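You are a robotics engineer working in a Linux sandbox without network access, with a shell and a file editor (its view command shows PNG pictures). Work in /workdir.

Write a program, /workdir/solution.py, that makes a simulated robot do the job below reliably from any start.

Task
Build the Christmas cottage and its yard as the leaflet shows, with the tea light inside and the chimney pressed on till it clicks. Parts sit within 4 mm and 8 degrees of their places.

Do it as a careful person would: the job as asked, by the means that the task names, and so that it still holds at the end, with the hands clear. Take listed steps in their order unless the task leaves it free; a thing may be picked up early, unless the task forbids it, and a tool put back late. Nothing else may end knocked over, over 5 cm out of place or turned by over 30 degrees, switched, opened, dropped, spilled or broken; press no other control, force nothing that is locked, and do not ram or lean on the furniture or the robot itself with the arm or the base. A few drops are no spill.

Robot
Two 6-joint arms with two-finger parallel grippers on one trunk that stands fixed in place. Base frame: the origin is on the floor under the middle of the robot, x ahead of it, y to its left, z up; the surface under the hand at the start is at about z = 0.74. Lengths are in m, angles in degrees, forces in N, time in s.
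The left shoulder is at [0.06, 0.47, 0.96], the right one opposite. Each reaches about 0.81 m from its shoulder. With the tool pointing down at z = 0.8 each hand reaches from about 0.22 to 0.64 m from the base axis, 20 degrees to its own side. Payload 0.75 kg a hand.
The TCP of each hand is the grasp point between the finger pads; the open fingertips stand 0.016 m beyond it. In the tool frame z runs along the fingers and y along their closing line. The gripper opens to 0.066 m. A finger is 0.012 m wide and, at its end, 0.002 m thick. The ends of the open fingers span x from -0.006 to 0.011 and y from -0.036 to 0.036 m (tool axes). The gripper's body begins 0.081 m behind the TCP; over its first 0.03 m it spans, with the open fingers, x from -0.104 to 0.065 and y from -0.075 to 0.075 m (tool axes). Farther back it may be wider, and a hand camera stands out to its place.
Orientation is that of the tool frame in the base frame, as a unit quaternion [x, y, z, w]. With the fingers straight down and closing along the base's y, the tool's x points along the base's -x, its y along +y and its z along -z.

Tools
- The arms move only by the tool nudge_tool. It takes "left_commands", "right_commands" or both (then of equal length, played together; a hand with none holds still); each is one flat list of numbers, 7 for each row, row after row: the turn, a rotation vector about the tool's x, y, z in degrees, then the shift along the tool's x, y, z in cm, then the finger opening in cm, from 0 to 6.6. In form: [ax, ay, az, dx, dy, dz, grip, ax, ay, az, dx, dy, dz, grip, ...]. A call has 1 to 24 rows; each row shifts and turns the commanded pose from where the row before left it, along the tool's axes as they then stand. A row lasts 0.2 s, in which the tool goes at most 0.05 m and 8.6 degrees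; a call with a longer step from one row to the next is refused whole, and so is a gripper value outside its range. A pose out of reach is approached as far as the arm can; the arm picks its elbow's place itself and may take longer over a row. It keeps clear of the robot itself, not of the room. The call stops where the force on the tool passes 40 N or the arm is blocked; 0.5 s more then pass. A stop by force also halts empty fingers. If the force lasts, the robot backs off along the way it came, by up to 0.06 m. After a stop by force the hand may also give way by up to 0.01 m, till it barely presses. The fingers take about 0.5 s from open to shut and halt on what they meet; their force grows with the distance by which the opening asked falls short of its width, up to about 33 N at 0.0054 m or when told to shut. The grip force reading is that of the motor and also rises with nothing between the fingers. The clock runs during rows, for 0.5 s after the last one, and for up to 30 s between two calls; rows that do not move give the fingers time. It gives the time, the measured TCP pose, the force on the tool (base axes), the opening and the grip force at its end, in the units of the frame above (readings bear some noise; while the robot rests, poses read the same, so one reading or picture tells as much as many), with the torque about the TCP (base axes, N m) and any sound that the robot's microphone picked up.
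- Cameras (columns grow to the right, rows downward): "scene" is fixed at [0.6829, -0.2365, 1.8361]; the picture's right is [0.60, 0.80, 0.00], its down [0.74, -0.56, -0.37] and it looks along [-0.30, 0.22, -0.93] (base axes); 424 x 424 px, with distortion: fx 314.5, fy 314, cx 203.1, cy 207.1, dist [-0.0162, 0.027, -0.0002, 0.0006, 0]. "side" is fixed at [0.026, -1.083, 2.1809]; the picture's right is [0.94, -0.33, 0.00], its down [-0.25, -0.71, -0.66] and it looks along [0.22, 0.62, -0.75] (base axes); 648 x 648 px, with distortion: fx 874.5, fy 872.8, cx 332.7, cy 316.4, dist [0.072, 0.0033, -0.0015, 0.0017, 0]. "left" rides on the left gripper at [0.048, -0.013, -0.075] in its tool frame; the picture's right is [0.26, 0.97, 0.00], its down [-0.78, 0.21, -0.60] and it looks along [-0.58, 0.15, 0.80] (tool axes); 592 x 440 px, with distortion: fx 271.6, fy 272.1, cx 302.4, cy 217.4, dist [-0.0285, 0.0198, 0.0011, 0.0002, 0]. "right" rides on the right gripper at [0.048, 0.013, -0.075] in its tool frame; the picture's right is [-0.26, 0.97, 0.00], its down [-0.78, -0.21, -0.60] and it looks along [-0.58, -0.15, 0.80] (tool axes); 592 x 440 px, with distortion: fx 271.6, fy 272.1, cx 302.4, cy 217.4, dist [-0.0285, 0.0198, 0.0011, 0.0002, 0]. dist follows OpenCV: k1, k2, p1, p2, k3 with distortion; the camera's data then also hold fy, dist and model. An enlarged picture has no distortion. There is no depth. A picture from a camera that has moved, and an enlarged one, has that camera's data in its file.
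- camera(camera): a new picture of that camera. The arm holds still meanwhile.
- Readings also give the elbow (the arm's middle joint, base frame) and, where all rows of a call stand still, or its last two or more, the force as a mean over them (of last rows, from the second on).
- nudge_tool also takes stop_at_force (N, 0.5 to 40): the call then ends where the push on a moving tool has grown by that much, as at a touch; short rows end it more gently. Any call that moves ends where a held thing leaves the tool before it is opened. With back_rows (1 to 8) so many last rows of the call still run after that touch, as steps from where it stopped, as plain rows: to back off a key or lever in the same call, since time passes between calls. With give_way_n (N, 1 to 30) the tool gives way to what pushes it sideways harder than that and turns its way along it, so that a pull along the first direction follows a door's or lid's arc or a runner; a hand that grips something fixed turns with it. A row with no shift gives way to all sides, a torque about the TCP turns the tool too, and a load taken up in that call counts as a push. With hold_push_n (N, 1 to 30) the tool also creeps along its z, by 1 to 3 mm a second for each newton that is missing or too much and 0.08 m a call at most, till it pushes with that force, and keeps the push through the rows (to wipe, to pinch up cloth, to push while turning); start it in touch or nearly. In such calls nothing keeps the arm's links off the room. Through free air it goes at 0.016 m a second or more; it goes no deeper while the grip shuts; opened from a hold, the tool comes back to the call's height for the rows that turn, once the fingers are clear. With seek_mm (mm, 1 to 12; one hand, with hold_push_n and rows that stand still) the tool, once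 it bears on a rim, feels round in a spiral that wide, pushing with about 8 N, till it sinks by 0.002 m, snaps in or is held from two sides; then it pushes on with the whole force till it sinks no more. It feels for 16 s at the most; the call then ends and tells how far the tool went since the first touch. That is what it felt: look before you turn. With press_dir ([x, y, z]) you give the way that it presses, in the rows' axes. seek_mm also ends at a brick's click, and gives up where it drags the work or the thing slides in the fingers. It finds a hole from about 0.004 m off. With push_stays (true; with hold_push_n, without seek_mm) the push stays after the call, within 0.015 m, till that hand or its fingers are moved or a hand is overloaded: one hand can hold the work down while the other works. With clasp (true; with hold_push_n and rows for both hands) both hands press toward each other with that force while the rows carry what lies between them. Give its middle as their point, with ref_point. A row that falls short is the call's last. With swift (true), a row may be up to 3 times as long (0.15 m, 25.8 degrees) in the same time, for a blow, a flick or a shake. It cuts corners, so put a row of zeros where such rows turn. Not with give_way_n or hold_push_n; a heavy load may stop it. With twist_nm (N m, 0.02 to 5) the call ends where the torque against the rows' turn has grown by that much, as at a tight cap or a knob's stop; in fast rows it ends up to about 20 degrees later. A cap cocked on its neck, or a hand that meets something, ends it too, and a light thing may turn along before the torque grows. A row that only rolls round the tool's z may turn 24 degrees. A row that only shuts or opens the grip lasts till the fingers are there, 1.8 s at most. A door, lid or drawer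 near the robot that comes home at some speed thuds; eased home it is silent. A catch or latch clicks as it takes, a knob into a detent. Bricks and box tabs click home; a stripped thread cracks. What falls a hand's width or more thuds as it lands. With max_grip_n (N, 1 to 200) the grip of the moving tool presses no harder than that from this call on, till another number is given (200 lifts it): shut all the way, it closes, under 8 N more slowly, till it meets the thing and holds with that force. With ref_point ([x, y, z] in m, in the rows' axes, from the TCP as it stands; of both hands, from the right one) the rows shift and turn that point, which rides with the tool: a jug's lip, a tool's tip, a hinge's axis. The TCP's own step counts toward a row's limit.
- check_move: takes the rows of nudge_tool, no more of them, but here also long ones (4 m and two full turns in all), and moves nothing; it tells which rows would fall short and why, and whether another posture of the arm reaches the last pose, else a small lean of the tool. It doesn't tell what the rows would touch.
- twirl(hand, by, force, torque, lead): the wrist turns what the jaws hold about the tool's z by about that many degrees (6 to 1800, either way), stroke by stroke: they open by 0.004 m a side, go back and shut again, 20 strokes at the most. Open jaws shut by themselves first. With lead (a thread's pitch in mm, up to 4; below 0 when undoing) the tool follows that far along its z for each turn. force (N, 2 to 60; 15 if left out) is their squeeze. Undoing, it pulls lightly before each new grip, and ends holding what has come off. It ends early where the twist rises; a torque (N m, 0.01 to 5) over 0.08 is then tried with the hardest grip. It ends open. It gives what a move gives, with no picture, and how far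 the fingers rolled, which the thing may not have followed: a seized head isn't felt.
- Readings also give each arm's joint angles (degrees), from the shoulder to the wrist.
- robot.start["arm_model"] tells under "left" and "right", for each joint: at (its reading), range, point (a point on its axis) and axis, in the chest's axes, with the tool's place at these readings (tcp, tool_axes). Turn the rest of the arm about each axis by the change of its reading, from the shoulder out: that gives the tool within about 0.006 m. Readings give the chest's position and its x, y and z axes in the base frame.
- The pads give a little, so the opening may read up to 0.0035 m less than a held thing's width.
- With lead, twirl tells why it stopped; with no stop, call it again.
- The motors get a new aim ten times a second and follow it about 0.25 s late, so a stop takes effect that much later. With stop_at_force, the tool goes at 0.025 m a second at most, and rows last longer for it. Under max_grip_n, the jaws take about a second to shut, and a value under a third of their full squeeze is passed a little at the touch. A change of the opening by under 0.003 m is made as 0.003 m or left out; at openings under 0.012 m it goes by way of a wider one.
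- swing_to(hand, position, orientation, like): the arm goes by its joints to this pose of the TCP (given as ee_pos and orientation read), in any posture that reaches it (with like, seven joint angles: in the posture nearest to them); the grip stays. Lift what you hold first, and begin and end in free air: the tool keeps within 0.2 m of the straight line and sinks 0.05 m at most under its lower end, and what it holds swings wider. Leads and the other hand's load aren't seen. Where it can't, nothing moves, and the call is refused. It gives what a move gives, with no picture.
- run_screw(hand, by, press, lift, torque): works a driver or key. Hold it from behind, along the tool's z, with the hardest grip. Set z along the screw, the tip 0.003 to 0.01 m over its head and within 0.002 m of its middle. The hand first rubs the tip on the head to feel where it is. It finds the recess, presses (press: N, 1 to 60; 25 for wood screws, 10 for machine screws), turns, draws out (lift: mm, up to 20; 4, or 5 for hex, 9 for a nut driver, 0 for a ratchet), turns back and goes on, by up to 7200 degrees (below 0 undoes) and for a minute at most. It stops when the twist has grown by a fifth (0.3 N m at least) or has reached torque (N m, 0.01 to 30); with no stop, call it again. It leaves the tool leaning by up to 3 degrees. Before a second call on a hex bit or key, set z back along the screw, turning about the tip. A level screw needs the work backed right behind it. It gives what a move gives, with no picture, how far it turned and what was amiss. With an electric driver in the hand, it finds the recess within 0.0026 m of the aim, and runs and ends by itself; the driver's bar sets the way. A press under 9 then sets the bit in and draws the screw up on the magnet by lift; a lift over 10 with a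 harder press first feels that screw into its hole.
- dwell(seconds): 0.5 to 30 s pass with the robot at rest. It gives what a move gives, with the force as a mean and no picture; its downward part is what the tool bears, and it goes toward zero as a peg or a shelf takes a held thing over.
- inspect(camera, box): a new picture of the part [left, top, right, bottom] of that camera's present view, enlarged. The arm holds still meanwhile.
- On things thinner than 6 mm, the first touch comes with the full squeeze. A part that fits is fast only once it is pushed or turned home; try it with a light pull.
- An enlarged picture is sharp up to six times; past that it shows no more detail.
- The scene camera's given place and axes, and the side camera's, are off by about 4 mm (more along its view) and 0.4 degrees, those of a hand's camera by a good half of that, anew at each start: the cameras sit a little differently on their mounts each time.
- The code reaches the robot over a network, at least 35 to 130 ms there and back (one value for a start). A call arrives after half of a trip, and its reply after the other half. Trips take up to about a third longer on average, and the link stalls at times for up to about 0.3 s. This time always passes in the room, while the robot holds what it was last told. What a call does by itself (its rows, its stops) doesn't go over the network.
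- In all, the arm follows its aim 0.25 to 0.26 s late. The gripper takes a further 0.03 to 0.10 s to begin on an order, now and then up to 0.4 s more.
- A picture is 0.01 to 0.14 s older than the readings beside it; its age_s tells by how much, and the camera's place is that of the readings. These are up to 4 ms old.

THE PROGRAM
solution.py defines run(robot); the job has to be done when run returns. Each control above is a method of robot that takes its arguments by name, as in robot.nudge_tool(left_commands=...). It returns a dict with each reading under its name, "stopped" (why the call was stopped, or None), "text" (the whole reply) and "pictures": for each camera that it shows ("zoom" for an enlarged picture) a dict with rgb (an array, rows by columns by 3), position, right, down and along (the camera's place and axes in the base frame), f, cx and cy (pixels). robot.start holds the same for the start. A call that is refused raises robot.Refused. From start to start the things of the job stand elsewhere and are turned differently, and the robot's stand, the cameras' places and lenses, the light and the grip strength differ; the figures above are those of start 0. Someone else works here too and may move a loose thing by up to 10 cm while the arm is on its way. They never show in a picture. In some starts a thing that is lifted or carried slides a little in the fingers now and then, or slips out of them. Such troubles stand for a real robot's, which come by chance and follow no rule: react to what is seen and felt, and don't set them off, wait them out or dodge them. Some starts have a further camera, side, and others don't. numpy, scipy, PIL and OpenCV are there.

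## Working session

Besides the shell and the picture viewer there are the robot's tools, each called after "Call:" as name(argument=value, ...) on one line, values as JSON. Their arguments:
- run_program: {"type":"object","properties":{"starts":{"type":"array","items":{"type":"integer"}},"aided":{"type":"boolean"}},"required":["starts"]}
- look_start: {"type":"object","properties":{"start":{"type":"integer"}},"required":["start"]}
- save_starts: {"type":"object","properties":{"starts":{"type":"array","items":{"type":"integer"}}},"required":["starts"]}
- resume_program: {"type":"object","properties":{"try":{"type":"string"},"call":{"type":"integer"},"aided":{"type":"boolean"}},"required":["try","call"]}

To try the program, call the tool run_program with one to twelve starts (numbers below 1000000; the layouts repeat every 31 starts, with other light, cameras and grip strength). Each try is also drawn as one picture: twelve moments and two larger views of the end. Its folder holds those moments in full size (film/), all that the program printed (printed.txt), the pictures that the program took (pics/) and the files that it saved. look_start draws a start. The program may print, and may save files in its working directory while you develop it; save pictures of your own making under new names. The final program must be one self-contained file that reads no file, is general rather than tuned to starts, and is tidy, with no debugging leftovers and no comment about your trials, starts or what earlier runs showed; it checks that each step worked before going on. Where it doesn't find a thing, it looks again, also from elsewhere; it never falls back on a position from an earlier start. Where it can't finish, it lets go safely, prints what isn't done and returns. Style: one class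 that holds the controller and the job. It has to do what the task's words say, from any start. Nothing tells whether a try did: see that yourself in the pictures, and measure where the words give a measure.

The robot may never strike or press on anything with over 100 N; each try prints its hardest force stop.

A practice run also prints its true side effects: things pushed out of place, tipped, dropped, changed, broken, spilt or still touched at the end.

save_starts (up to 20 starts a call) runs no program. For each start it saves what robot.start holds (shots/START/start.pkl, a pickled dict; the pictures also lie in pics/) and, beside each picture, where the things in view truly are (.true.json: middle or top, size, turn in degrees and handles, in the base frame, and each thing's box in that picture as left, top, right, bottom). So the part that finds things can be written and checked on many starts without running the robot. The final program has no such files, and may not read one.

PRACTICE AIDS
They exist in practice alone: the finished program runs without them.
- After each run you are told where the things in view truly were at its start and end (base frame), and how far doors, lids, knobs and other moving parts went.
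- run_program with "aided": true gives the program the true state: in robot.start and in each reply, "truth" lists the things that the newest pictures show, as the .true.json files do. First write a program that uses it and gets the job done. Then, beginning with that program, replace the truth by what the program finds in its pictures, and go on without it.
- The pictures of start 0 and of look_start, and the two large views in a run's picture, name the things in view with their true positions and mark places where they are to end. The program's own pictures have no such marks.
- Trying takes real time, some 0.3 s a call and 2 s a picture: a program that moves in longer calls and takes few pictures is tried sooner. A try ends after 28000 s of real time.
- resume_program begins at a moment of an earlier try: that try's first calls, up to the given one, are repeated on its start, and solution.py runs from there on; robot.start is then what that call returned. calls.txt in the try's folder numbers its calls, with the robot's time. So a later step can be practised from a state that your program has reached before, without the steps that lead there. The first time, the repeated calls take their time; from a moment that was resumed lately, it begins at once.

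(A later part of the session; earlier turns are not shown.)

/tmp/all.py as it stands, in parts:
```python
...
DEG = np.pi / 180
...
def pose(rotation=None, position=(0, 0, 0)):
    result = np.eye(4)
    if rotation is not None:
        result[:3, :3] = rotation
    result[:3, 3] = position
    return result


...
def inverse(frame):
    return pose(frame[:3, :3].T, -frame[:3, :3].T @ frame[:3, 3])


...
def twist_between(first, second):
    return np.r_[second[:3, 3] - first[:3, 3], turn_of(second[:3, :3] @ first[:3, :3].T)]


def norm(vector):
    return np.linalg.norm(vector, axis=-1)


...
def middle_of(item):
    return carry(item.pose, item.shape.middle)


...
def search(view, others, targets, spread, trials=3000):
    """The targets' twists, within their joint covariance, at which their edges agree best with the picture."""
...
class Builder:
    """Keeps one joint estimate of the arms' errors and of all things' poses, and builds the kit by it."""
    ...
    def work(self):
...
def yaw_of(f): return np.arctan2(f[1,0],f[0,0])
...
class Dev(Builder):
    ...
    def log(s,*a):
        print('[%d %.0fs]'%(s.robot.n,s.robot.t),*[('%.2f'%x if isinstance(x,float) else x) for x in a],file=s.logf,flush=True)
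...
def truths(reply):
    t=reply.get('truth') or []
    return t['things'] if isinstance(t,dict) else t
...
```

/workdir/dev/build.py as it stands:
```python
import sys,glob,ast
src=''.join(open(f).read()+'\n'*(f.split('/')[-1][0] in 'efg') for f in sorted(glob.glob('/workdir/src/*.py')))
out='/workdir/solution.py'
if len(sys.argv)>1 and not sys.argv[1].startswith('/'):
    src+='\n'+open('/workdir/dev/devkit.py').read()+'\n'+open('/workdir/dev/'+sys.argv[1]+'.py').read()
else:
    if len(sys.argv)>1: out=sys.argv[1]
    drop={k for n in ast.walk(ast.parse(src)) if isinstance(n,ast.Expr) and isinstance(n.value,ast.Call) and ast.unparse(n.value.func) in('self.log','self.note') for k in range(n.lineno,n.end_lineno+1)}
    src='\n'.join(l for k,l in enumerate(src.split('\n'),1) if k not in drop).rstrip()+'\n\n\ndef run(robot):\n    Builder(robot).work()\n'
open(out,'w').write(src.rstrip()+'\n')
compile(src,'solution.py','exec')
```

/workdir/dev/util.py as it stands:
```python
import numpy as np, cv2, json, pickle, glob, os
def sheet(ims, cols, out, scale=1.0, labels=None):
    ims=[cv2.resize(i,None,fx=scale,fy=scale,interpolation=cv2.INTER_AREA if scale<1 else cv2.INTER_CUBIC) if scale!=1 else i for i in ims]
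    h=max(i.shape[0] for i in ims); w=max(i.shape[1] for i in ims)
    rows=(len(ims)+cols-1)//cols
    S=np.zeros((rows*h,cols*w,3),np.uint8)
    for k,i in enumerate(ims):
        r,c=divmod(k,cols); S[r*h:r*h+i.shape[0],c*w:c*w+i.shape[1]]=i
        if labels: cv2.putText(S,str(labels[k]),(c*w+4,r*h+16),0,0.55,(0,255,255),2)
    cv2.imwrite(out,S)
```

View /workdir/v/a.png

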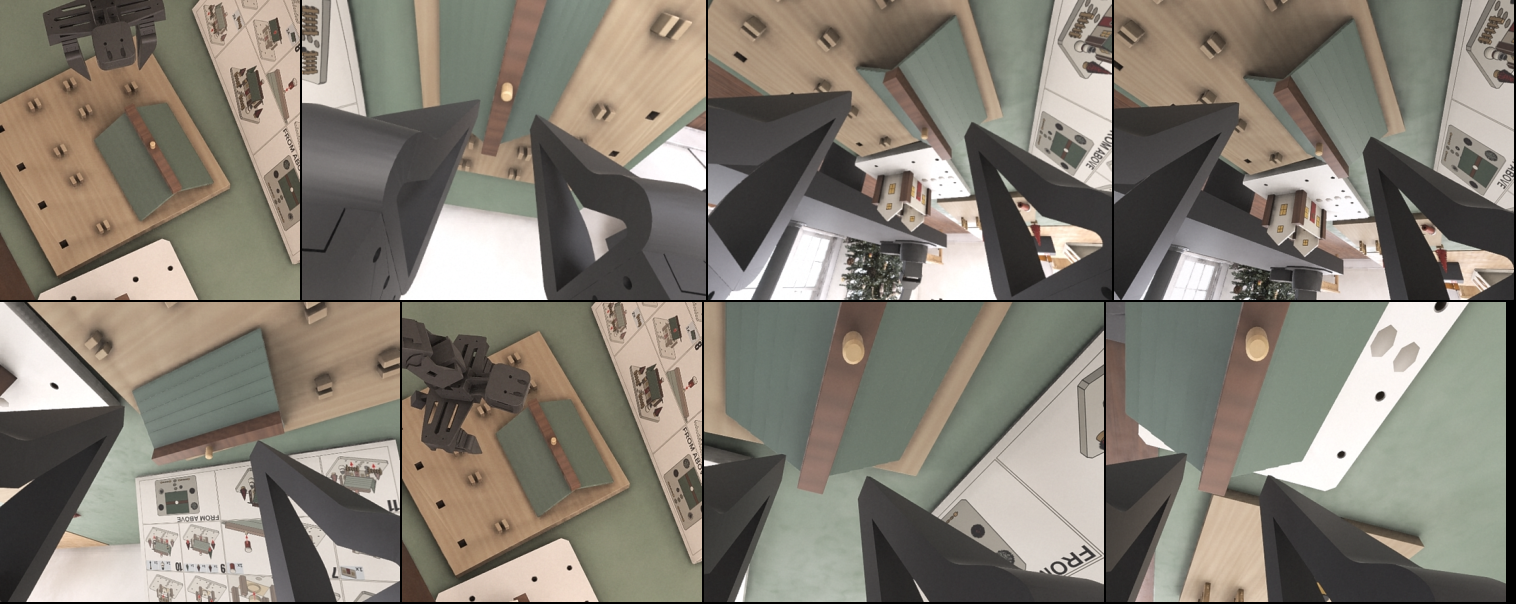

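```bash
cd /workdir && export OMP_NUM_THREADS=1 && ls shots | head -3; f=$(ls shots/*/pics/*scene.true.json 2>/dev/null | head -1); echo $f; head -c 500 $f; cat > dev/exp20.py <<'E'
CAP=300
def body(b):
    shoot=b.shoot
    def spy(camera,box=None):
        shot=shoot(camera,box)
        try:
            held=[a.load for a in b.arms.values() if a.load]
            if held and not box:
                base=b.things['base']
                b.log('  BELIEF',base.pose[:3,3]*1e3,float(yaw_of(base.pose)/DEG),held[0].pose[:3,3]*1e3,float(yaw_of(held[0].pose)/DEG),'hold',twist_between(np.eye(4),inverse(held[0].grip.pose)@inverse(held[0].hold))*U,'open %.1f'%(held[0].holder.opening*1e3))
                for t in truths(b.robot.last):
                    s=str(t)
                    if 'base' in s or held[0].kind.split()[0] in s: b.log('  TRUE',s[:230])
        except Exception as e: b.log('spy',repr(e))
        return shot
    b.shoot=spy
    b.work()
E
python dev/build.py exp20
```

```text
0
1
10
shots/0/pics/000_scene.true.json
{"time_s": 0.0, "things": [{"name": "snowy yard base", "centre": [0.517, 0.042, 0.752], "size": [0.26, 0.204, 0.025], "yaw": 83.0, "tilt": 0, "foot_top_z": [0.74, 0.765], "box": [190, 203, 281, 285]}, {"name": "grooved corner post", "centre": [0.345, 0.439, 0.785], "size": [0.018, 0.018, 0.085], "yaw": -78.0, "tilt": 0, "foot_top_z": [0.743, 0.828], "box": [282, 138, 293, 153]}, {"name": "grooved corner post", "centre": [0.359, 0.375, 0.785], "size": [0.018, 0.018, 0.085], "yaw": -78.0, "tilt": 
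```

Call:
run_program(starts=[147,150], aided=true)

```text
start 147: the program crashed; ended at 31 s after 19 calls; force stops 0; side effects: none; picture: runs/056_start147/film.png
truly, at the start (base frame, m): snowy yard base middle [0.502, 0.008, 0.752], turned -98.0 degrees; grooved corner post middle [0.352, 0.406, 0.785], turned -81.0 degrees; grooved corner post middle [0.362, 0.34, 0.785], turned -81.0 degrees; grooved corner post middle [0.373, 0.275, 0.785], turned -81.0 degrees; grooved corner post middle [0.383, 0.21, 0.785], turned -81.0 degrees; door wall middle [0.417, 0.38, 0.793], turned -81.0 degrees; window wall middle [0.437, 0.252, 0.793], turned -81.0 degrees; gable wall middle [0.473, 0.409, 0.812], turned -81.0 degrees; gable wall middle [0.547, 0.42, 0.812], turned -81.0 degrees; battery tea light middle [0.385, -0.218, 0.776], turned -173.0 degrees; cottage roof middle [0.565, 0.272, 0.794], turned -177.0 degrees; picket fence middle [0.402, -0.421, 0.77], turned -74.0 degrees; picket fence middle [0.455, -0.406, 0.77], turned -74.0 degrees; green brush tree middle [0.549, -0.208, 0.804], turned -74.0 degrees; pink brush tree middle [0.572, -0.29, 0.786], turned -74.0 degrees; red brush tree middle [0.615, -0.511, 0.754], turned 6.0 degrees
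truly, at the end (base frame, m): snowy yard base middle [0.502, 0.008, 0.752], turned -98.0 degrees; grooved corner post middle [0.352, 0.406, 0.785], turned -81.0 degrees; grooved corner post middle [0.362, 0.34, 0.785], turned -81.0 degrees; grooved corner post middle [0.373, 0.275, 0.785], turned -81.0 degrees; grooved corner post middle [0.383, 0.21, 0.785], turned -81.0 degrees; door wall middle [0.417, 0.38, 0.793], turned -81.0 degrees; window wall middle [0.437, 0.252, 0.793], turned -81.0 degrees; gable wall middle [0.473, 0.409, 0.812], turned -81.0 degrees; gable wall middle [0.547, 0.42, 0.812], turned -81.0 degrees; battery tea light middle [0.385, -0.218, 0.776], turned -173.0 degrees; cottage roof middle [0.565, 0.272, 0.794], turned -177.0 degrees; picket fence middle [0.402, -0.421, 0.77], turned -74.0 degrees; picket fence middle [0.455, -0.406, 0.77], turned -74.0 degrees; green brush tree middle [0.549, -0.208, 0.804], turned -74.0 degrees; pink brush tree middle [0.572, -0.29, 0.786], turned -74.0 degrees; red brush tree middle [0.615, -0.511, 0.754], turned 6.0 degrees
EXC
Traceback (most recent call last):
  File "solution.py", line 2672, in run
    b.save('end')
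    ~~~~~~^^^^^^^
  File "solution.py", line 2660, in save
    s.dump('cp_%s_%d.pkl'%(name.replace(' ',''),s.robot.n),(s.robot.n,{k:v for k,v in vars(s).items() if k not in('robot','logf','fits','lastfit')+('moves',)*(name!='end')}))
    ~~~~~~^^^^^^^^^^^^^^^^^^^^^^^^^^^^^^^^^^^^^^^^^^^^^^^^^^^^^^^^^^^^^^^^^^^^^^^^^^^^^^^^^^^^^^^^^^^^^^^^^^^^^^^^^^^^^^^^^^^^^^^^^^^^^^^^^^^^^^^^^^^^^^^^^^^^^^^^^^^^^^^^^^^^
  File "solution.py", line 2657, in dump
    with open(path,'wb') as f: P(f).dump(obj)
                               ~~~~~~~~~^^^^^
AttributeError: Can't get local object 'body.<locals>.spy'

start 150: the program crashed; ended at 34 s after 19 calls; force stops 0; side effects: none; picture: runs/056_start150/film.png
truly, at the start (base frame, m): snowy yard base middle [0.488, 0.052, 0.752], turned -91.0 degrees; grooved corner post middle [0.378, 0.467, 0.785], turned -98.0 degrees; grooved corner post middle [0.369, 0.402, 0.785], turned -98.0 degrees; grooved corner post middle [0.359, 0.337, 0.785], turned -98.0 degrees; grooved corner post middle [0.35, 0.271, 0.785], turned -98.0 degrees; door wall middle [0.433, 0.424, 0.793], turned -98.0 degrees; window wall middle [0.414, 0.296, 0.793], turned -98.0 degrees; gable wall middle [0.495, 0.436, 0.812], turned -98.0 degrees; gable wall middle [0.569, 0.425, 0.812], turned -98.0 degrees; battery tea light middle [0.328, -0.212, 0.776], turned -128.0 degrees; cottage roof middle [0.525, 0.293, 0.794], turned -98.0 degrees; picket fence middle [0.36, -0.365, 0.77], turned -86.0 degrees; picket fence middle [0.415, -0.361, 0.77], turned -86.0 degrees; green brush tree middle [0.689, -0.162, 0.754], turned -91.0 degrees; pink brush tree middle [0.36, -0.438, 0.78], turned -41.0 degrees; red brush tree middle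 [0.553, -0.501, 0.754], turned 125.0 degrees
truly, at the end (base frame, m): snowy yard base middle [0.488, 0.052, 0.752], turned -91.0 degrees; grooved corner post middle [0.378, 0.467, 0.785], turned -98.0 degrees; grooved corner post middle [0.369, 0.402, 0.785], turned -98.0 degrees; grooved corner post middle [0.359, 0.337, 0.785], turned -98.0 degrees; grooved corner post middle [0.35, 0.271, 0.785], turned -98.0 degrees; door wall middle [0.433, 0.424, 0.793], turned -98.0 degrees; window wall middle [0.414, 0.296, 0.793], turned -98.0 degrees; gable wall middle [0.495, 0.436, 0.812], turned -98.0 degrees; gable wall middle [0.569, 0.425, 0.812], turned -98.0 degrees; battery tea light middle [0.328, -0.212, 0.776], turned -128.0 degrees; cottage roof middle [0.525, 0.293, 0.794], turned -98.0 degrees; picket fence middle [0.36, -0.365, 0.77], turned -86.0 degrees; picket fence middle [0.415, -0.361, 0.77], turned -86.0 degrees; green brush tree middle [0.689, -0.162, 0.754], turned -91.0 degrees; pink brush tree middle [0.36, -0.438, 0.78], turned -41.0 degrees; red brush tree middle [0.553, -0.501, 0.754], turned 125.0 degrees
EXC
Traceback (most recent call last):
  File "solution.py", line 2672, in run
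    b.save('end')
    ~~~~~~^^^^^^^
  File "solution.py", line 2660, in save
    s.dump('cp_%s_%d.pkl'%(name.replace(' ',''),s.robot.n),(s.robot.n,{k:v for k,v in vars(s).items() if k not in('robot','logf','fits','lastfit')+('moves',)*(name!='end')}))
    ~~~~~~^^^^^^^^^^^^^^^^^^^^^^^^^^^^^^^^^^^^^^^^^^^^^^^^^^^^^^^^^^^^^^^^^^^^^^^^^^^^^^^^^^^^^^^^^^^^^^^^^^^^^^^^^^^^^^^^^^^^^^^^^^^^^^^^^^^^^^^^^^^^^^^^^^^^^^^^^^^^^^^^^^^^
  File "solution.py", line 2657, in dump
    with open(path,'wb') as f: P(f).dump(obj)
                               ~~~~~~~~~^^^^^
AttributeError: Can't get local object 'body.<locals>.spy'
```

```bash
cd /workdir && export OMP_NUM_THREADS=1 && cat > dev/exp20.py <<'E'
CAP=290
def spy(b,camera,box=None):
    shot=Builder.shoot(b,camera,box)
    try:
        held=[a.load for a in b.arms.values() if a.load]
        if held and not box:
            base=b.things['base']
            b.log('  BELIEF',base.pose[:3,3]*1e3,float(yaw_of(base.pose)/DEG),middle_of(held[0])*1e3,float(yaw_of(held[0].pose)/DEG),'hold',twist_between(np.eye(4),inverse(held[0].grip.pose)@inverse(held[0].hold))*U,'open %.1f'%(held[0].holder.opening*1e3))
            for t in truths(b.robot.last):
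                if 'base' in t['name'] or norm(np.array(t['centre'])-middle_of(held[0]))<0.03: b.log('  TRUE',t['name'],t['centre'],t.get('yaw'),t.get('tilt'))
    except Exception as e: b.log('spy',repr(e))
    return shot
Dev.shoot=spy
def body(b): b.work()
E
python dev/build.py exp20
```

```text
(no output)
```

Call:
run_program(starts=[147,150], aided=true)

```text
start 147: the program ran to its end; ended at 507 s after 290 calls; force stops 0; side effects: cottage light is still touched; picture: runs/057_start147/film.png
truly, at the start (base frame, m): snowy yard base middle [0.502, 0.008, 0.752], turned -98.0 degrees; grooved corner post middle [0.352, 0.406, 0.785], turned -81.0 degrees; grooved corner post middle [0.362, 0.34, 0.785], turned -81.0 degrees; grooved corner post middle [0.373, 0.275, 0.785], turned -81.0 degrees; grooved corner post middle [0.383, 0.21, 0.785], turned -81.0 degrees; door wall middle [0.417, 0.38, 0.793], turned -81.0 degrees; window wall middle [0.437, 0.252, 0.793], turned -81.0 degrees; gable wall middle [0.473, 0.409, 0.812], turned -81.0 degrees; gable wall middle [0.547, 0.42, 0.812], turned -81.0 degrees; battery tea light middle [0.385, -0.218, 0.776], turned -173.0 degrees; cottage roof middle [0.565, 0.272, 0.794], turned -177.0 degrees; picket fence middle [0.402, -0.421, 0.77], turned -74.0 degrees; picket fence middle [0.455, -0.406, 0.77], turned -74.0 degrees; green brush tree middle [0.549, -0.208, 0.804], turned -74.0 degrees; pink brush tree middle [0.572, -0.29, 0.786], turned -74.0 degrees; red brush tree middle [0.615, -0.511, 0.754], turned 6.0 degrees
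truly, at the end (base frame, m): snowy yard base middle [0.371, 0.021, 0.752], turned -98.0 degrees; grooved corner post middle [0.45, 0.063, 0.787], turned 172.0 degrees; grooved corner post middle [0.435, -0.041, 0.787], turned 82.0 degrees; grooved corner post middle [0.361, -0.031, 0.788], turned -8.0 degrees; grooved corner post middle [0.377, 0.074, 0.787], turned -98.0 degrees; door wall middle [0.417, 0.38, 0.793], turned -81.0 degrees; window wall middle [0.437, 0.252, 0.793], turned -81.0 degrees; gable wall middle [0.473, 0.409, 0.812], turned -81.0 degrees; gable wall middle [0.547, 0.42, 0.812], turned -81.0 degrees; battery tea light middle [0.407, 0.018, 0.783], turned -10.0 degrees; cottage roof middle [0.565, 0.272, 0.794], turned -177.0 degrees; picket fence middle [0.402, -0.421, 0.77], turned -74.0 degrees; picket fence middle [0.455, -0.406, 0.77], turned -74.0 degrees; green brush tree middle [0.549, -0.208, 0.804], turned -74.0 degrees; pink brush tree middle [0.572, -0.29, 0.786], turned -74.0 degrees; red brush tree middle [0.615, -0.511, 0.754], turned 6.0 degrees
EXC

start 150: the program ran to its end; ended at 522 s after 290 calls; force stops 0; side effects: cottage gable0 is still touched; picture: runs/057_start150/film.png
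truly, at the start (base frame, m): snowy yard base middle [0.488, 0.052, 0.752], turned -91.0 degrees; grooved corner post middle [0.378, 0.467, 0.785], turned -98.0 degrees; grooved corner post middle [0.369, 0.402, 0.785], turned -98.0 degrees; grooved corner post middle [0.359, 0.337, 0.785], turned -98.0 degrees; grooved corner post middle [0.35, 0.271, 0.785], turned -98.0 degrees; door wall middle [0.433, 0.424, 0.793], turned -98.0 degrees; window wall middle [0.414, 0.296, 0.793], turned -98.0 degrees; gable wall middle [0.495, 0.436, 0.812], turned -98.0 degrees; gable wall middle [0.569, 0.425, 0.812], turned -98.0 degrees; battery tea light middle [0.328, -0.212, 0.776], turned -128.0 degrees; cottage roof middle [0.525, 0.293, 0.794], turned -98.0 degrees; picket fence middle [0.36, -0.365, 0.77], turned -86.0 degrees; picket fence middle [0.415, -0.361, 0.77], turned -86.0 degrees; green brush tree middle [0.689, -0.162, 0.754], turned -91.0 degrees; pink brush tree middle [0.36, -0.438, 0.78], turned -41.0 degrees; red brush tree middle [0.553, -0.501, 0.754], turned 125.0 degrees
truly, at the end (base frame, m): snowy yard base middle [0.371, 0.04, 0.752], turned -92.0 degrees; grooved corner post middle [0.445, 0.09, 0.787], turned 178.0 degrees; grooved corner post middle [0.441, -0.016, 0.787], turned 88.0 degrees; grooved corner post middle [0.367, -0.013, 0.788], turned -1.0 degrees; grooved corner post middle [0.371, 0.093, 0.787], turned -92.0 degrees; door wall middle [0.433, 0.424, 0.793], turned -98.0 degrees; window wall middle [0.414, 0.296, 0.793], turned -98.0 degrees; gable wall middle [0.405, -0.015, 0.909], turned -2.0 degrees; gable wall middle [0.569, 0.425, 0.812], turned -98.0 degrees; battery tea light middle [0.406, 0.039, 0.778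], turned -25.0 degrees; cottage roof middle [0.525, 0.293, 0.794], turned -98.0 degrees; picket fence middle [0.36, -0.365, 0.77], turned -86.0 degrees; picket fence middle [0.415, -0.361, 0.77], turned -86.0 degrees; green brush tree middle [0.689, -0.162, 0.754], turned -91.0 degrees; pink brush tree middle [0.36, -0.438, 0.78], turned -41.0 degrees; red brush tree middle [0.553, -0.501, 0.754], turned 125.0 degrees
EXC
```

```bash
cd /workdir && export OMP_NUM_THREADS=1 && python dev/build.py; grep -nE "TROUBLE|reply" runs/057_*/log.txt | cut -c1-300; awk '/===== post 1/{f=1} f' runs/057_start147/log.txt | head -120 | cut -c1-190
```

```text
runs/057_start147/log.txt:277:    reply = self.read(self.ask(self.robot.nudge_tool, arm, **options))
runs/057_start147/log.txt:320:    reply = self.send(arm, aims, rest, **options)
runs/057_start147/log.txt:325:    reply = self.read(self.ask(self.robot.nudge_tool, arm, **options))
runs/057_start150/log.txt:279:    reply = self.ask(self.robot.inspect, camera=camera, box=box) if box else self.ask(self.robot.camera, camera=camera)
runs/057_start150/log.txt:327:    reply = self.send(arm, aims, rest, **options)
runs/057_start150/log.txt:332:    reply = self.read(self.ask(self.robot.nudge_tool, arm, **options))
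[94 201s] ===== post 1 194s real
[94 201s] PLAN post 1 0.1s start left 10/r0 0.01 end left 10/r0 0.02  [378.  75. 760.] = 0.1
[97 209s]   see#36 l sur 2.0 base:51/51(0.8) rack:193/199(0.7) post1:154/191(0.4) 
[101 215s] closed post 1 17.20 18.00 [-0.25  0.   -0.16 -0.    0.03  0.  ]
[103 218s] PLAN post 1 0.0s start left 10/r0 0.00 end left 10/r0 0.02  [378.  75. 760.] = 0.0
[109 238s]   BELIEF [372.98  22.6  760.11] -98.09 [377.17  75.16 831.96] -98.16 hold [ 0.26  0.    0.16  0.   -0.03 -0.  ] open 17.0
[109 238s]   TRUE snowy yard base [0.371, 0.021, 0.752] -98.00 0
[109 238s]   TRUE grooved corner post [0.375, 0.074, 0.831] -98.00 1
[110 238s]   BELIEF [372.98  22.6  760.11] -98.09 [377.12  74.83 831.85] -98.15 hold [ 0.26  0.    0.16  0.   -0.03 -0.  ] open 17.0
[110 238s]   TRUE snowy yard base [0.371, 0.021, 0.752] -98.00 0
[110 238s]   TRUE grooved corner post [0.375, 0.074, 0.831] -98.00 1
[110 238s]   see#37 r sur 1.4 base:293/309(1.0) rack:18/19(0.8) post1:43/45(1.6) 
[110 238s]   see#38 l sur 1.0 base:185/185(0.7) rack:24/24(0.6) post1:67/69(0.6) 
[112 240s]   BELIEF [372.52  22.55 760.1 ] -98.20 [378.7   74.38 815.39] -98.21 hold [ 0.34  0.23 -1.04  0.19 -0.89 -0.03] open 17.0
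[112 240s]   TRUE snowy yard base [0.371, 0.021, 0.752] -98.00 0
[112 240s]   TRUE grooved corner post [0.377, 0.073, 0.815] -98.00 1
[114 240s]   BELIEF [372.52  22.55 760.1 ] -98.20 [378.52  74.41 815.48] -98.22 hold [ 0.34  0.23 -1.04  0.19 -0.89 -0.03] open 17.0
[114 240s]   TRUE snowy yard base [0.371, 0.021, 0.752] -98.00 0
[114 240s]   TRUE grooved corner post [0.377, 0.073, 0.815] -98.00 1
[115 240s]   see#39 r sur 2.1 base:427/493(0.2) rack:47/55(0.8) post1:150/150(0.5) 
[115 240s]   see#40 l sur 1.7 base:392/395(0.5) rack:48/49(0.8) post1:153/160(0.2) 
[117 242s] hover [-0.81  1.21 16.79  0.15  0.32  0.13]
[118 243s] touch [ 0.33 -0.45 13.83 -0.18  0.19 -0.04]
[119 245s] press [ 0.63 -0.27 13.53 -0.1   0.11 -0.05] 4
[120 246s] press [ 0.71 -0.57 13.44 -0.19  0.03 -0.06] 10
[124 252s] hover [-0.06  1.73 17.07  0.39  0.08 -0.14]
[125 253s] touch [ 0.42  0.94 14.19  0.3   0.01 -0.14]
[126 254s] press [-0.11 -0.27 10.14 -0.26  0.24  0.3 ] 4
[127 255s] lower -2.00 [-0.03 -0.17  0.53 -0.1   0.25  0.14]
[128 255s]   BELIEF [372.5   22.52 760.07] -98.20 [378.16  75.14 788.11] -98.06 hold [ 0.48  0.15 -1.06  0.18 -0.96 -0.03] open 17.0
[128 255s]   TRUE snowy yard base [0.371, 0.021, 0.752] -98.00 0
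[128 255s]   TRUE grooved corner post [0.377, 0.074, 0.788] -98.00 0
[129 255s]   BELIEF [372.5   22.52 760.07] -98.20 [378.19  74.73 787.88] -98.08 hold [ 0.48  0.15 -1.06  0.18 -0.96 -0.03] open 17.0
[129 255s]   TRUE snowy yard base [0.371, 0.021, 0.752] -98.00 0
[129 255s]   TRUE grooved corner post [0.377, 0.074, 0.788] -98.00 0
[129 255s]   see#41 r sur 0.6 base:286/300(0.2) post1:30/30(0.3) 
[129 255s]   see#42 l sur 0.8 base:214/214(0.1) rack:18/18(0.2) post1:54/57(0.2) 
[129 255s] lowered [0.1  0.18 0.27 0.32 0.22 0.11]
[135 259s]   see#43 r sur 1.5 base:561/644(0.2) rack:50/57(0.1) post1:186/190(1.1) 
[135 259s]   see#44 l sur 2.5 base:418/423(0.2) rack:112/112(0.8) post1:188/199(1.0) 
[135 259s] RESULT post 1 [-0.01  0.4  -0.18  0.4   0.14  1.72] grooves [ 1.87  0.24 -0.02 -0.02]
[135 259s] ===== post 2 250s real
[135 259s] PLAN post 2 0.1s start left 10/r0 0.02 end left 10/r0 0.07  [363. -30. 760.] = 0.1
[140 272s]   see#45 l sur 2.4 base:78/78(1.2) rack:222/223(0.9) post2:160/199(1.3) 
[144 278s] closed post 2 17.20 18.00 [ 0.28 -0.   -0.17  0.   -0.02  0.  ]
[146 281s] PLAN post 2 0.0s start left 9/r0 0.00 end left 9/r0 0.08  [363. -30. 760.] = 0.1
[153 306s]   BELIEF [372.39  22.33 760.03] -98.15 [363.79 -29.18 829.93] -7.89 hold [-0.28 -0.    0.18 -0.    0.02 -0.  ] open 17.0
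[153 306s]   TRUE snowy yard base [0.371, 0.021, 0.752] -98.00 0
[153 306s]   TRUE grooved corner post [0.362, -0.03, 0.83] -8.00 2
[154 306s]   BELIEF [372.39  22.33 760.03] -98.15 [364.17 -28.86 830.08] -7.95 hold [-0.28 -0.    0.18 -0.    0.02 -0.  ] open 17.0
[154 306s]   TRUE snowy yard base [0.371, 0.021, 0.752] -98.00 0
[154 306s]   TRUE grooved corner post [0.362, -0.03, 0.83] -8.00 2
[154 306s]   see#46 r sur 0.9 base:170/177(0.6) post2:35/35(1.7) 
[154 306s]   see#47 l sur 0.9 base:166/186(0.5) boar:19/20(0.6) post2:55/67(0.4) 
[156 308s]   BELIEF [372.14  22.65 760.03] -98.17 [362.83 -29.   815.23] -8.36 hold [ 0.43  0.04  0.77 -0.13 -1.58  0.02] open 17.0
[156 308s]   TRUE snowy yard base [0.371, 0.021, 0.752] -98.00 0
[156 308s]   TRUE grooved corner post [0.362, -0.03, 0.815] -9.00 0
[158 308s]   BELIEF [372.14  22.65 760.03] -98.17 [363.15 -29.16 815.36] -8.43 hold [ 0.43  0.04  0.77 -0.13 -1.58  0.02] open 17.0
[158 308s]   TRUE snowy yard base [0.371, 0.021, 0.752] -98.00 0
[158 308s]   TRUE grooved corner post [0.362, -0.03, 0.815] -9.00 0
[159 308s]   see#48 r sur 1.7 base:440/486(0.4) post2:146/147(0.8) 
[159 308s]   see#49 l sur 1.6 base:373/422(0.4) boar:29/29(0.4) post2:151/167(0.2) 
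[161 312s] hover [-1.15  0.06 17.46 -0.08  0.41 -0.1 ]
[162 313s] touch [ 0.84 -1.04 14.49 -0.29 -0.23 -0.04]
[163 315s] press [ 0.35 -0.82 13.89 -0.28 -0.24 -0.11] 4
[167 320s] hover [ 0.1   0.36 18.76  0.05 -0.07  0.02]
[168 322s] touch [ 0.56  0.17 14.07  0.04 -0.21  0.2 ]
[169 323s] press [ 0.41 -0.47 13.67 -0.2  -0.14  0.04] 4
[170 324s] press [-0.21  3.08  5.57  0.77 -0.21 -0.14] 10
[171 325s] lower -2.00 [-0.12 -0.05  0.37  0.04 -0.06  0.11]
[172 325s]   BELIEF [371.99  22.75 760.04] -98.14 [362.35 -29.5  787.92] -8.03 hold [-0.1   0.17  0.81 -0.01 -1.1  -0.  ] open 17.0
[172 325s]   TRUE snowy yard base [0.371, 0.021, 0.752] -98.00 0
[172 325s]   TRUE grooved corner post [0.362, -0.031, 0.788] -8.00 1
[173 325s]   BELIEF [371.99  22.75 760.04] -98.14 [362.71 -29.3  787.61] -8.07 hold [-0.1   0.17  0.81 -0.01 -1.1  -0.  ] open 17.0
[173 325s]   TRUE snowy yard base [0.371, 0.021, 0.752] -98.00 0
[173 325s]   TRUE grooved corner post [0.362, -0.031, 0.788] -8.00 1
[173 325s]   see#50 r sur 0.8 base:149/154(0.4) post2:26/26(0.0) 
[173 325s]   see#51 l sur 1.0 base:154/182(0.6) boar:19/20(0.4) post2:57/62(0.2) 
[173 325s] lowered [ 0.21 -0.29  0.05 -0.25 -0.07  0.12]
[179 330s]   see#52 r sur 2.0 base:447/496(0.5) post2:153/159(2.7) 
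[179 330s]   see#53 l sur 2.8 base:393/451(0.6) boar:44/46(0.3) post2:198/225(2.5) 
[179 330s] RESULT post 2 [-0.02  0.   -0.2  -0.46 -0.38  1.85] grooves [ 0.56  0.19 -0.02 -1.02]
[179 330s] ===== post 3 319s real
[179 330s] PLAN post 3 0.1s start left 29/r0 0.14 end left 29/r0 0.34  [436. -40. 760.] = 0.7
[183 339s]   see#54 l sur 2.4 rack:154/156(0.2) post3:160/174(0.2) 
[187 344s] closed post 3 17.00 18.00 [-0.74  0.    0.85 -0.   -0.18  0.  ]
[189 347s] PLAN post 3 0.0s start left 29/r0 0.00 end left 29/r0 0.31  [436. -40. 760.] = 0.5
[193 363s]   BELIEF [371.89  22.94 760.08] -98.12 [435.24 -36.87 826.79] 81.87 hold [ 0.71  0.   -0.84  0.    0.18  0.  ] open 17.0
[193 363s]   TRUE snowy yard base [0.371, 0.021, 0.752] -98.00 0
[193 363s]   TRUE grooved corner post [0.434, -0.04, 0.822] 82.00 2
[194 363s]   BELIEF [371.89  22.94 760.08] -98.12 [435.58 -36.91 826.88] 81.80 hold [ 0.71  0.   -0.84  0.    0.18  0.  ] open 17.0
[194 363s]   TRUE snowy yard base [0.371, 0.021, 0.752] -98.00 0
[194 363s]   TRUE grooved corner post [0.434, -0.04, 0.822] 82.00 2
[194 363s]   see#55 r sur 2.0 base:149/159(1.2) boar:30/30(0.5) rack:11/14(2.1) post3:44/46(5.5) 
[194 363s]   see#56 l sur 2.0 base:89/96(1.3) boar:25/26(1.2) post3:93/96(1.6) 
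[196 364s]   BELIEF [372.06  22.66 760.07] -98.16 [435.28 -41.46 816.94] 81.86 hold [-1.85  0.2  -4.26  0.02  3.93 -0.01] open 17.0
[196 364s]   TRUE snowy yard base [0.371, 0.021, 0.752] -98.00 0
[196 364s]   TRUE grooved corner post [0.434, -0.043, 0.817] 82.00 0
[198 364s]   BELIEF [372.06  22.66 760.07] -98.16 [435.52 -41.25 817.06] 81.76 hold [-1.85  0.2  -4.26  0.02  3.93 -0.01] open 17.0
[198 364s]   TRUE snowy yard base [0.371, 0.021, 0.752] -98.00 0
[198 364s]   TRUE grooved corner post [0.434, -0.043, 0.817] 82.00 0
[199 364s]   see#57 r sur 2.3 base:384/451(0.4) boar:30/30(0.1) rack:19/21(0.6) post3:154/155(0.4) 
[199 364s]   see#58 l sur 1.6 base:225/230(0.2) boar:52/52(0.3) post3:203/209(0.1) 
[201 368s] hover [-0.9   0.57 13.69  0.21  0.18 -0.26]
[202 371s] touch [-0.34  0.47 14.6   0.13  0.22  0.23]
[203 372s] press [-0.02  1.41 13.69  0.42 -0.41 -0.21] 4
[204 373s] press [ 0.58  3.12 13.6   0.96 -0.85 -0.22] 10
[208 379s] hover [ 0.89 -0.15 19.16 -0.06 -0.13  0.14]
[209 380s] touch [ 0.53  0.27 14.84  0.11  0.02  0.1 ]
[210 382s] press [ 0.92 -0.34 14.74 -0.08 -0.22 -0.25] 4
[212 384s]   BELIEF [371.9   22.87 760.06] -98.15 [434.97 -41.34 822.69] 81.34 hold [-1.53  0.08 -4.54 -0.06  3.6   0.03] open 17.0
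[212 384s]   TRUE snowy yard base [0.371, 0.021, 0.752] -98.00 0
[212 384s]   TRUE grooved corner post [0.434, -0.045, 0.823] 82.00 4
[213 384s]   BELIEF [371.9   22.87 760.06] -98.15 [435.28 -41.09 823.3 ] 81.17 hold [-1.53  0.08 -4.54 -0.06  3.6   0.03] open 17.0
[213 384s]   TRUE snowy yard base [0.371, 0.021, 0.752] -98.00 0
[213 384s]   TRUE grooved corner post [0.434, -0.045, 0.823] 82.00 4
[213 384s]   see#59 r sur 1.5 base:148/161(0.3) boar:30/30(0.1) rack:9/15(0.2) post3:46/46(2.4) 
[213 384s]   see#60 l sur 1.9 base:91/96(0.3) boar:25/25(0.4) post3:79/81(2.0) 
[216 389s] hover [-1.26  0.53 16.46  0.12  0.25 -0.01]
[217 390s] touch [-0.51  0.12 12.96  0.19  0.13 -0.16]
```

```bash
cd /workdir && export OMP_NUM_THREADS=1 && python - <<'E'
L=[l.split() for l in open('runs/055_start147/calls.txt')]
p=0;line=[];pic=0
for n,t,_,k in L[:470]:
    t=float(t)
    if k in('camera','inspect'):
        if line and len(line)>2 and int(n)>130: print(*line)
        line=['%s@%d:'%(n,t)]
    else: line.append('%.1f'%(t-p))
    p=t
E
python - <<'E'
# statistics of insertion attempts over logged runs
import glob,re,collections,numpy as np
S=collections.defaultdict(list); rows=collections.defaultdict(list)
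for f in sorted(glob.glob('runs/04[6-9]*/log.txt')+glob.glob('runs/05*/log.txt')):
    n=0;cur=None;last=None
    for l in open(f):
        m=re.search(r'===== ([a-z ]+?)( \d)? \d+s real',l)
        if m: cur=m[1]
        if '] hover' in l: n+=1; last=None
        m=re.search(r'\] press \[(.*)\] (\d+)',l)
        if m:
            e=np.array(m[1].split(),float)
            if m[2]=='4': last=[e,None]; rows[cur].append(last)
            else: last[1]=e
        if 'RESULT' in l or "doesn't go in" in l: S[cur].append(n); n=0
for k,v in S.items(): print(k,len(v),np.bincount(v))
P=rows['post']
z=np.array([r[0][2] for r in P]); print(np.histogram(z,[-5,5,10,11.5,12,12.5,13,13.4,13.8,14.2,14.6,15,15.5,20]))
z2=np.array([[r[0][2],r[1][2]] for r in P if r[1] is not None]); 
for a,b in((11.5,12.5),(12.5,13),(13,13.4),(13.4,13.8)):
    m=(z2[:,0]>=a)&(z2[:,0]<b); print(a,b,m.sum(),(z2[m,1]<11.5).sum())
E
grep -n "post" src/b_shapes.py src/f_find.py | head -20; cat dev/dv.py
```

```text
128@260: 6.0 3.1
132@269: 1.3 1.0 0.9 1.4 1.6 1.3 6.6 3.6 5.7 3.2 5.8 1.3
153@307: 1.6 1.1 1.2 1.2 1.1 2.2 1.7 1.2 1.2 1.3 1.2 1.2 2.1
168@325: 2.1 1.1 1.2 1.7 1.3 1.1 2.2 1.8 1.7 2.0 1.2 1.1 2.0 1.8
186@348: 1.5 1.2 1.2 1.1 1.2 2.2 1.7 2.0 2.1 1.4 1.2 2.1
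200@367: 2.1 1.1 1.0 1.4 1.1 1.2 2.1 1.8 1.2 0.9 1.2 1.2 2.2 1.7
218@387: 2.1 2.0 0.9 1.2 2.0 1.7 1.2 1.1 2.0 1.2 1.7
231@405: 1.9 1.5 2.2 1.4 1.1 2.2 1.7 1.2 1.0 1.5 1.2 2.2 1.1 1.6
254@432: 1.9 1.8 1.6 1.1 1.2 2.2 1.7 1.0 1.1 1.4 1.2 1.1 2.2
269@451: 2.0 1.0 1.2 1.3 1.2 1.2 2.1 1.8 1.2 1.1 1.8 1.2 1.1 2.0 1.8
288@473: 1.6 1.2 1.1 1.2 1.2 2.1 1.8 1.5 2.0 1.2 1.1 1.2 2.2
303@493: 2.0 1.1 1.0 1.4 1.1 2.0 1.5 1.4 1.2 1.1 1.2 1.2 2.1 1.4
321@513: 1.4 1.9 1.2 1.2 2.1 1.8 1.2 1.3 2.4 1.2 1.5
334@530: 1.7 1.1 2.2 1.1 1.2 1.2 2.1 1.8 1.4 0.9 1.8 1.1 1.8 1.9 1.5
356@555: 1.6 1.1 1.2 1.2 1.1 2.2 1.8 1.2 1.1 1.2 1.1 1.2 2.2
371@573: 2.2 1.1 1.2 1.2 1.1 1.2 2.2 1.7 1.2 1.2 1.1 1.2 1.2 2.1 1.8
390@595: 1.6 1.4 1.9 1.2 1.1 2.0 1.8 1.5 1.8 1.4 1.1 1.2 2.2
405@615: 2.0 1.4 1.1 1.2 1.2 1.1 2.2 1.8 1.5 2.0 1.7 1.2 1.2 1.7 1.8
424@639: 2.2 2.2 1.1 1.2 2.2 1.7 1.0 1.2 1.1 1.2 2.1
437@656: 1.6 1.1 2.2 1.2 1.1 2.2 1.8 1.3 1.2 1.8 1.1 2.0 1.9 1.5
post 108 [ 0 69 26  8  2  3]
tea light 26 [ 0 24  2]
gable 48 [ 0 42  5  1]
window wall 24 [ 0 20  2  2]
door wall 24 [ 0 20  4]
roof 26 [ 0 24  2]
chimney 24 [ 0 22  1  1]
green tree 32 [ 0 31  1]
pink tree 34 [ 0 30  2  2]
red tree 28 [ 0 27  1]
snowman 24 [ 0 21  2  0  0  0  0  1]
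lamp 24 [ 0 22  0  1  0  1]
fence 48 [ 0 43  5]
(array([ 0, 32, 40,  5,  4,  9, 25, 30, 18,  2,  3,  0,  0]), array([-5. ,  5. , 10. , 11.5, 12. , 12.5, 13. , 13.4, 13.8, 14.2, 14.6,
       15. , 15.5, 20. ]))
11.5 12.5 8 7
12.5 13 9 6
13 13.4 25 10
13.4 13.8 28 12
src/b_shapes.py:119:    """A strip beside a post's groove, whose mouth flares."""
src/b_shapes.py:177:    "post": shape(box("walnut", (-9, 4), (-9, 4), (0, 70)), flange((4, 9), (-9, -2.4)), flange((-9, -2.4), (4, 9)),
src/f_find.py:168:            if item.kind == "post":
src/f_find.py:173:        """Turns a post's pose, if the views clearly call for it, till its grooves lie on the faces that show stripes."""
import sys,glob,pickle,json,time; sys.path.insert(0,'/workdir/dev')
from util import sheet
_s=''.join(open(f).read() for f in sorted(glob.glob('/workdir/src/*.py')))+'\n'+open('/workdir/dev/devkit.py').read()
open('/tmp/all.py','w').write(_s); exec(compile(_s,'/tmp/all.py','exec'))
def load(path):
    class Up(pickle.Unpickler):
        def persistent_load(p,k): return SHAPES.get(k)
    b=Dev.__new__(Dev); n,d=Up(open(sorted(glob.glob(path))[-1],'rb')).load(); vars(b).update(d); b.logf=sys.stdout; b.robot=Record(n=n,t=0)
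    b.fixed=[fixture(f.shape.solids[0]) for f in b.fixed]
    for t in b.things.values(): t.faults=Counter(getattr(t,'faults',[])); t.setbacks=getattr(t,'setbacks',0)
    for t in b.things.values():
        if hasattr(t,'grip'): t.grip.way=getattr(t.grip,'way',(0,0))
    return b
```

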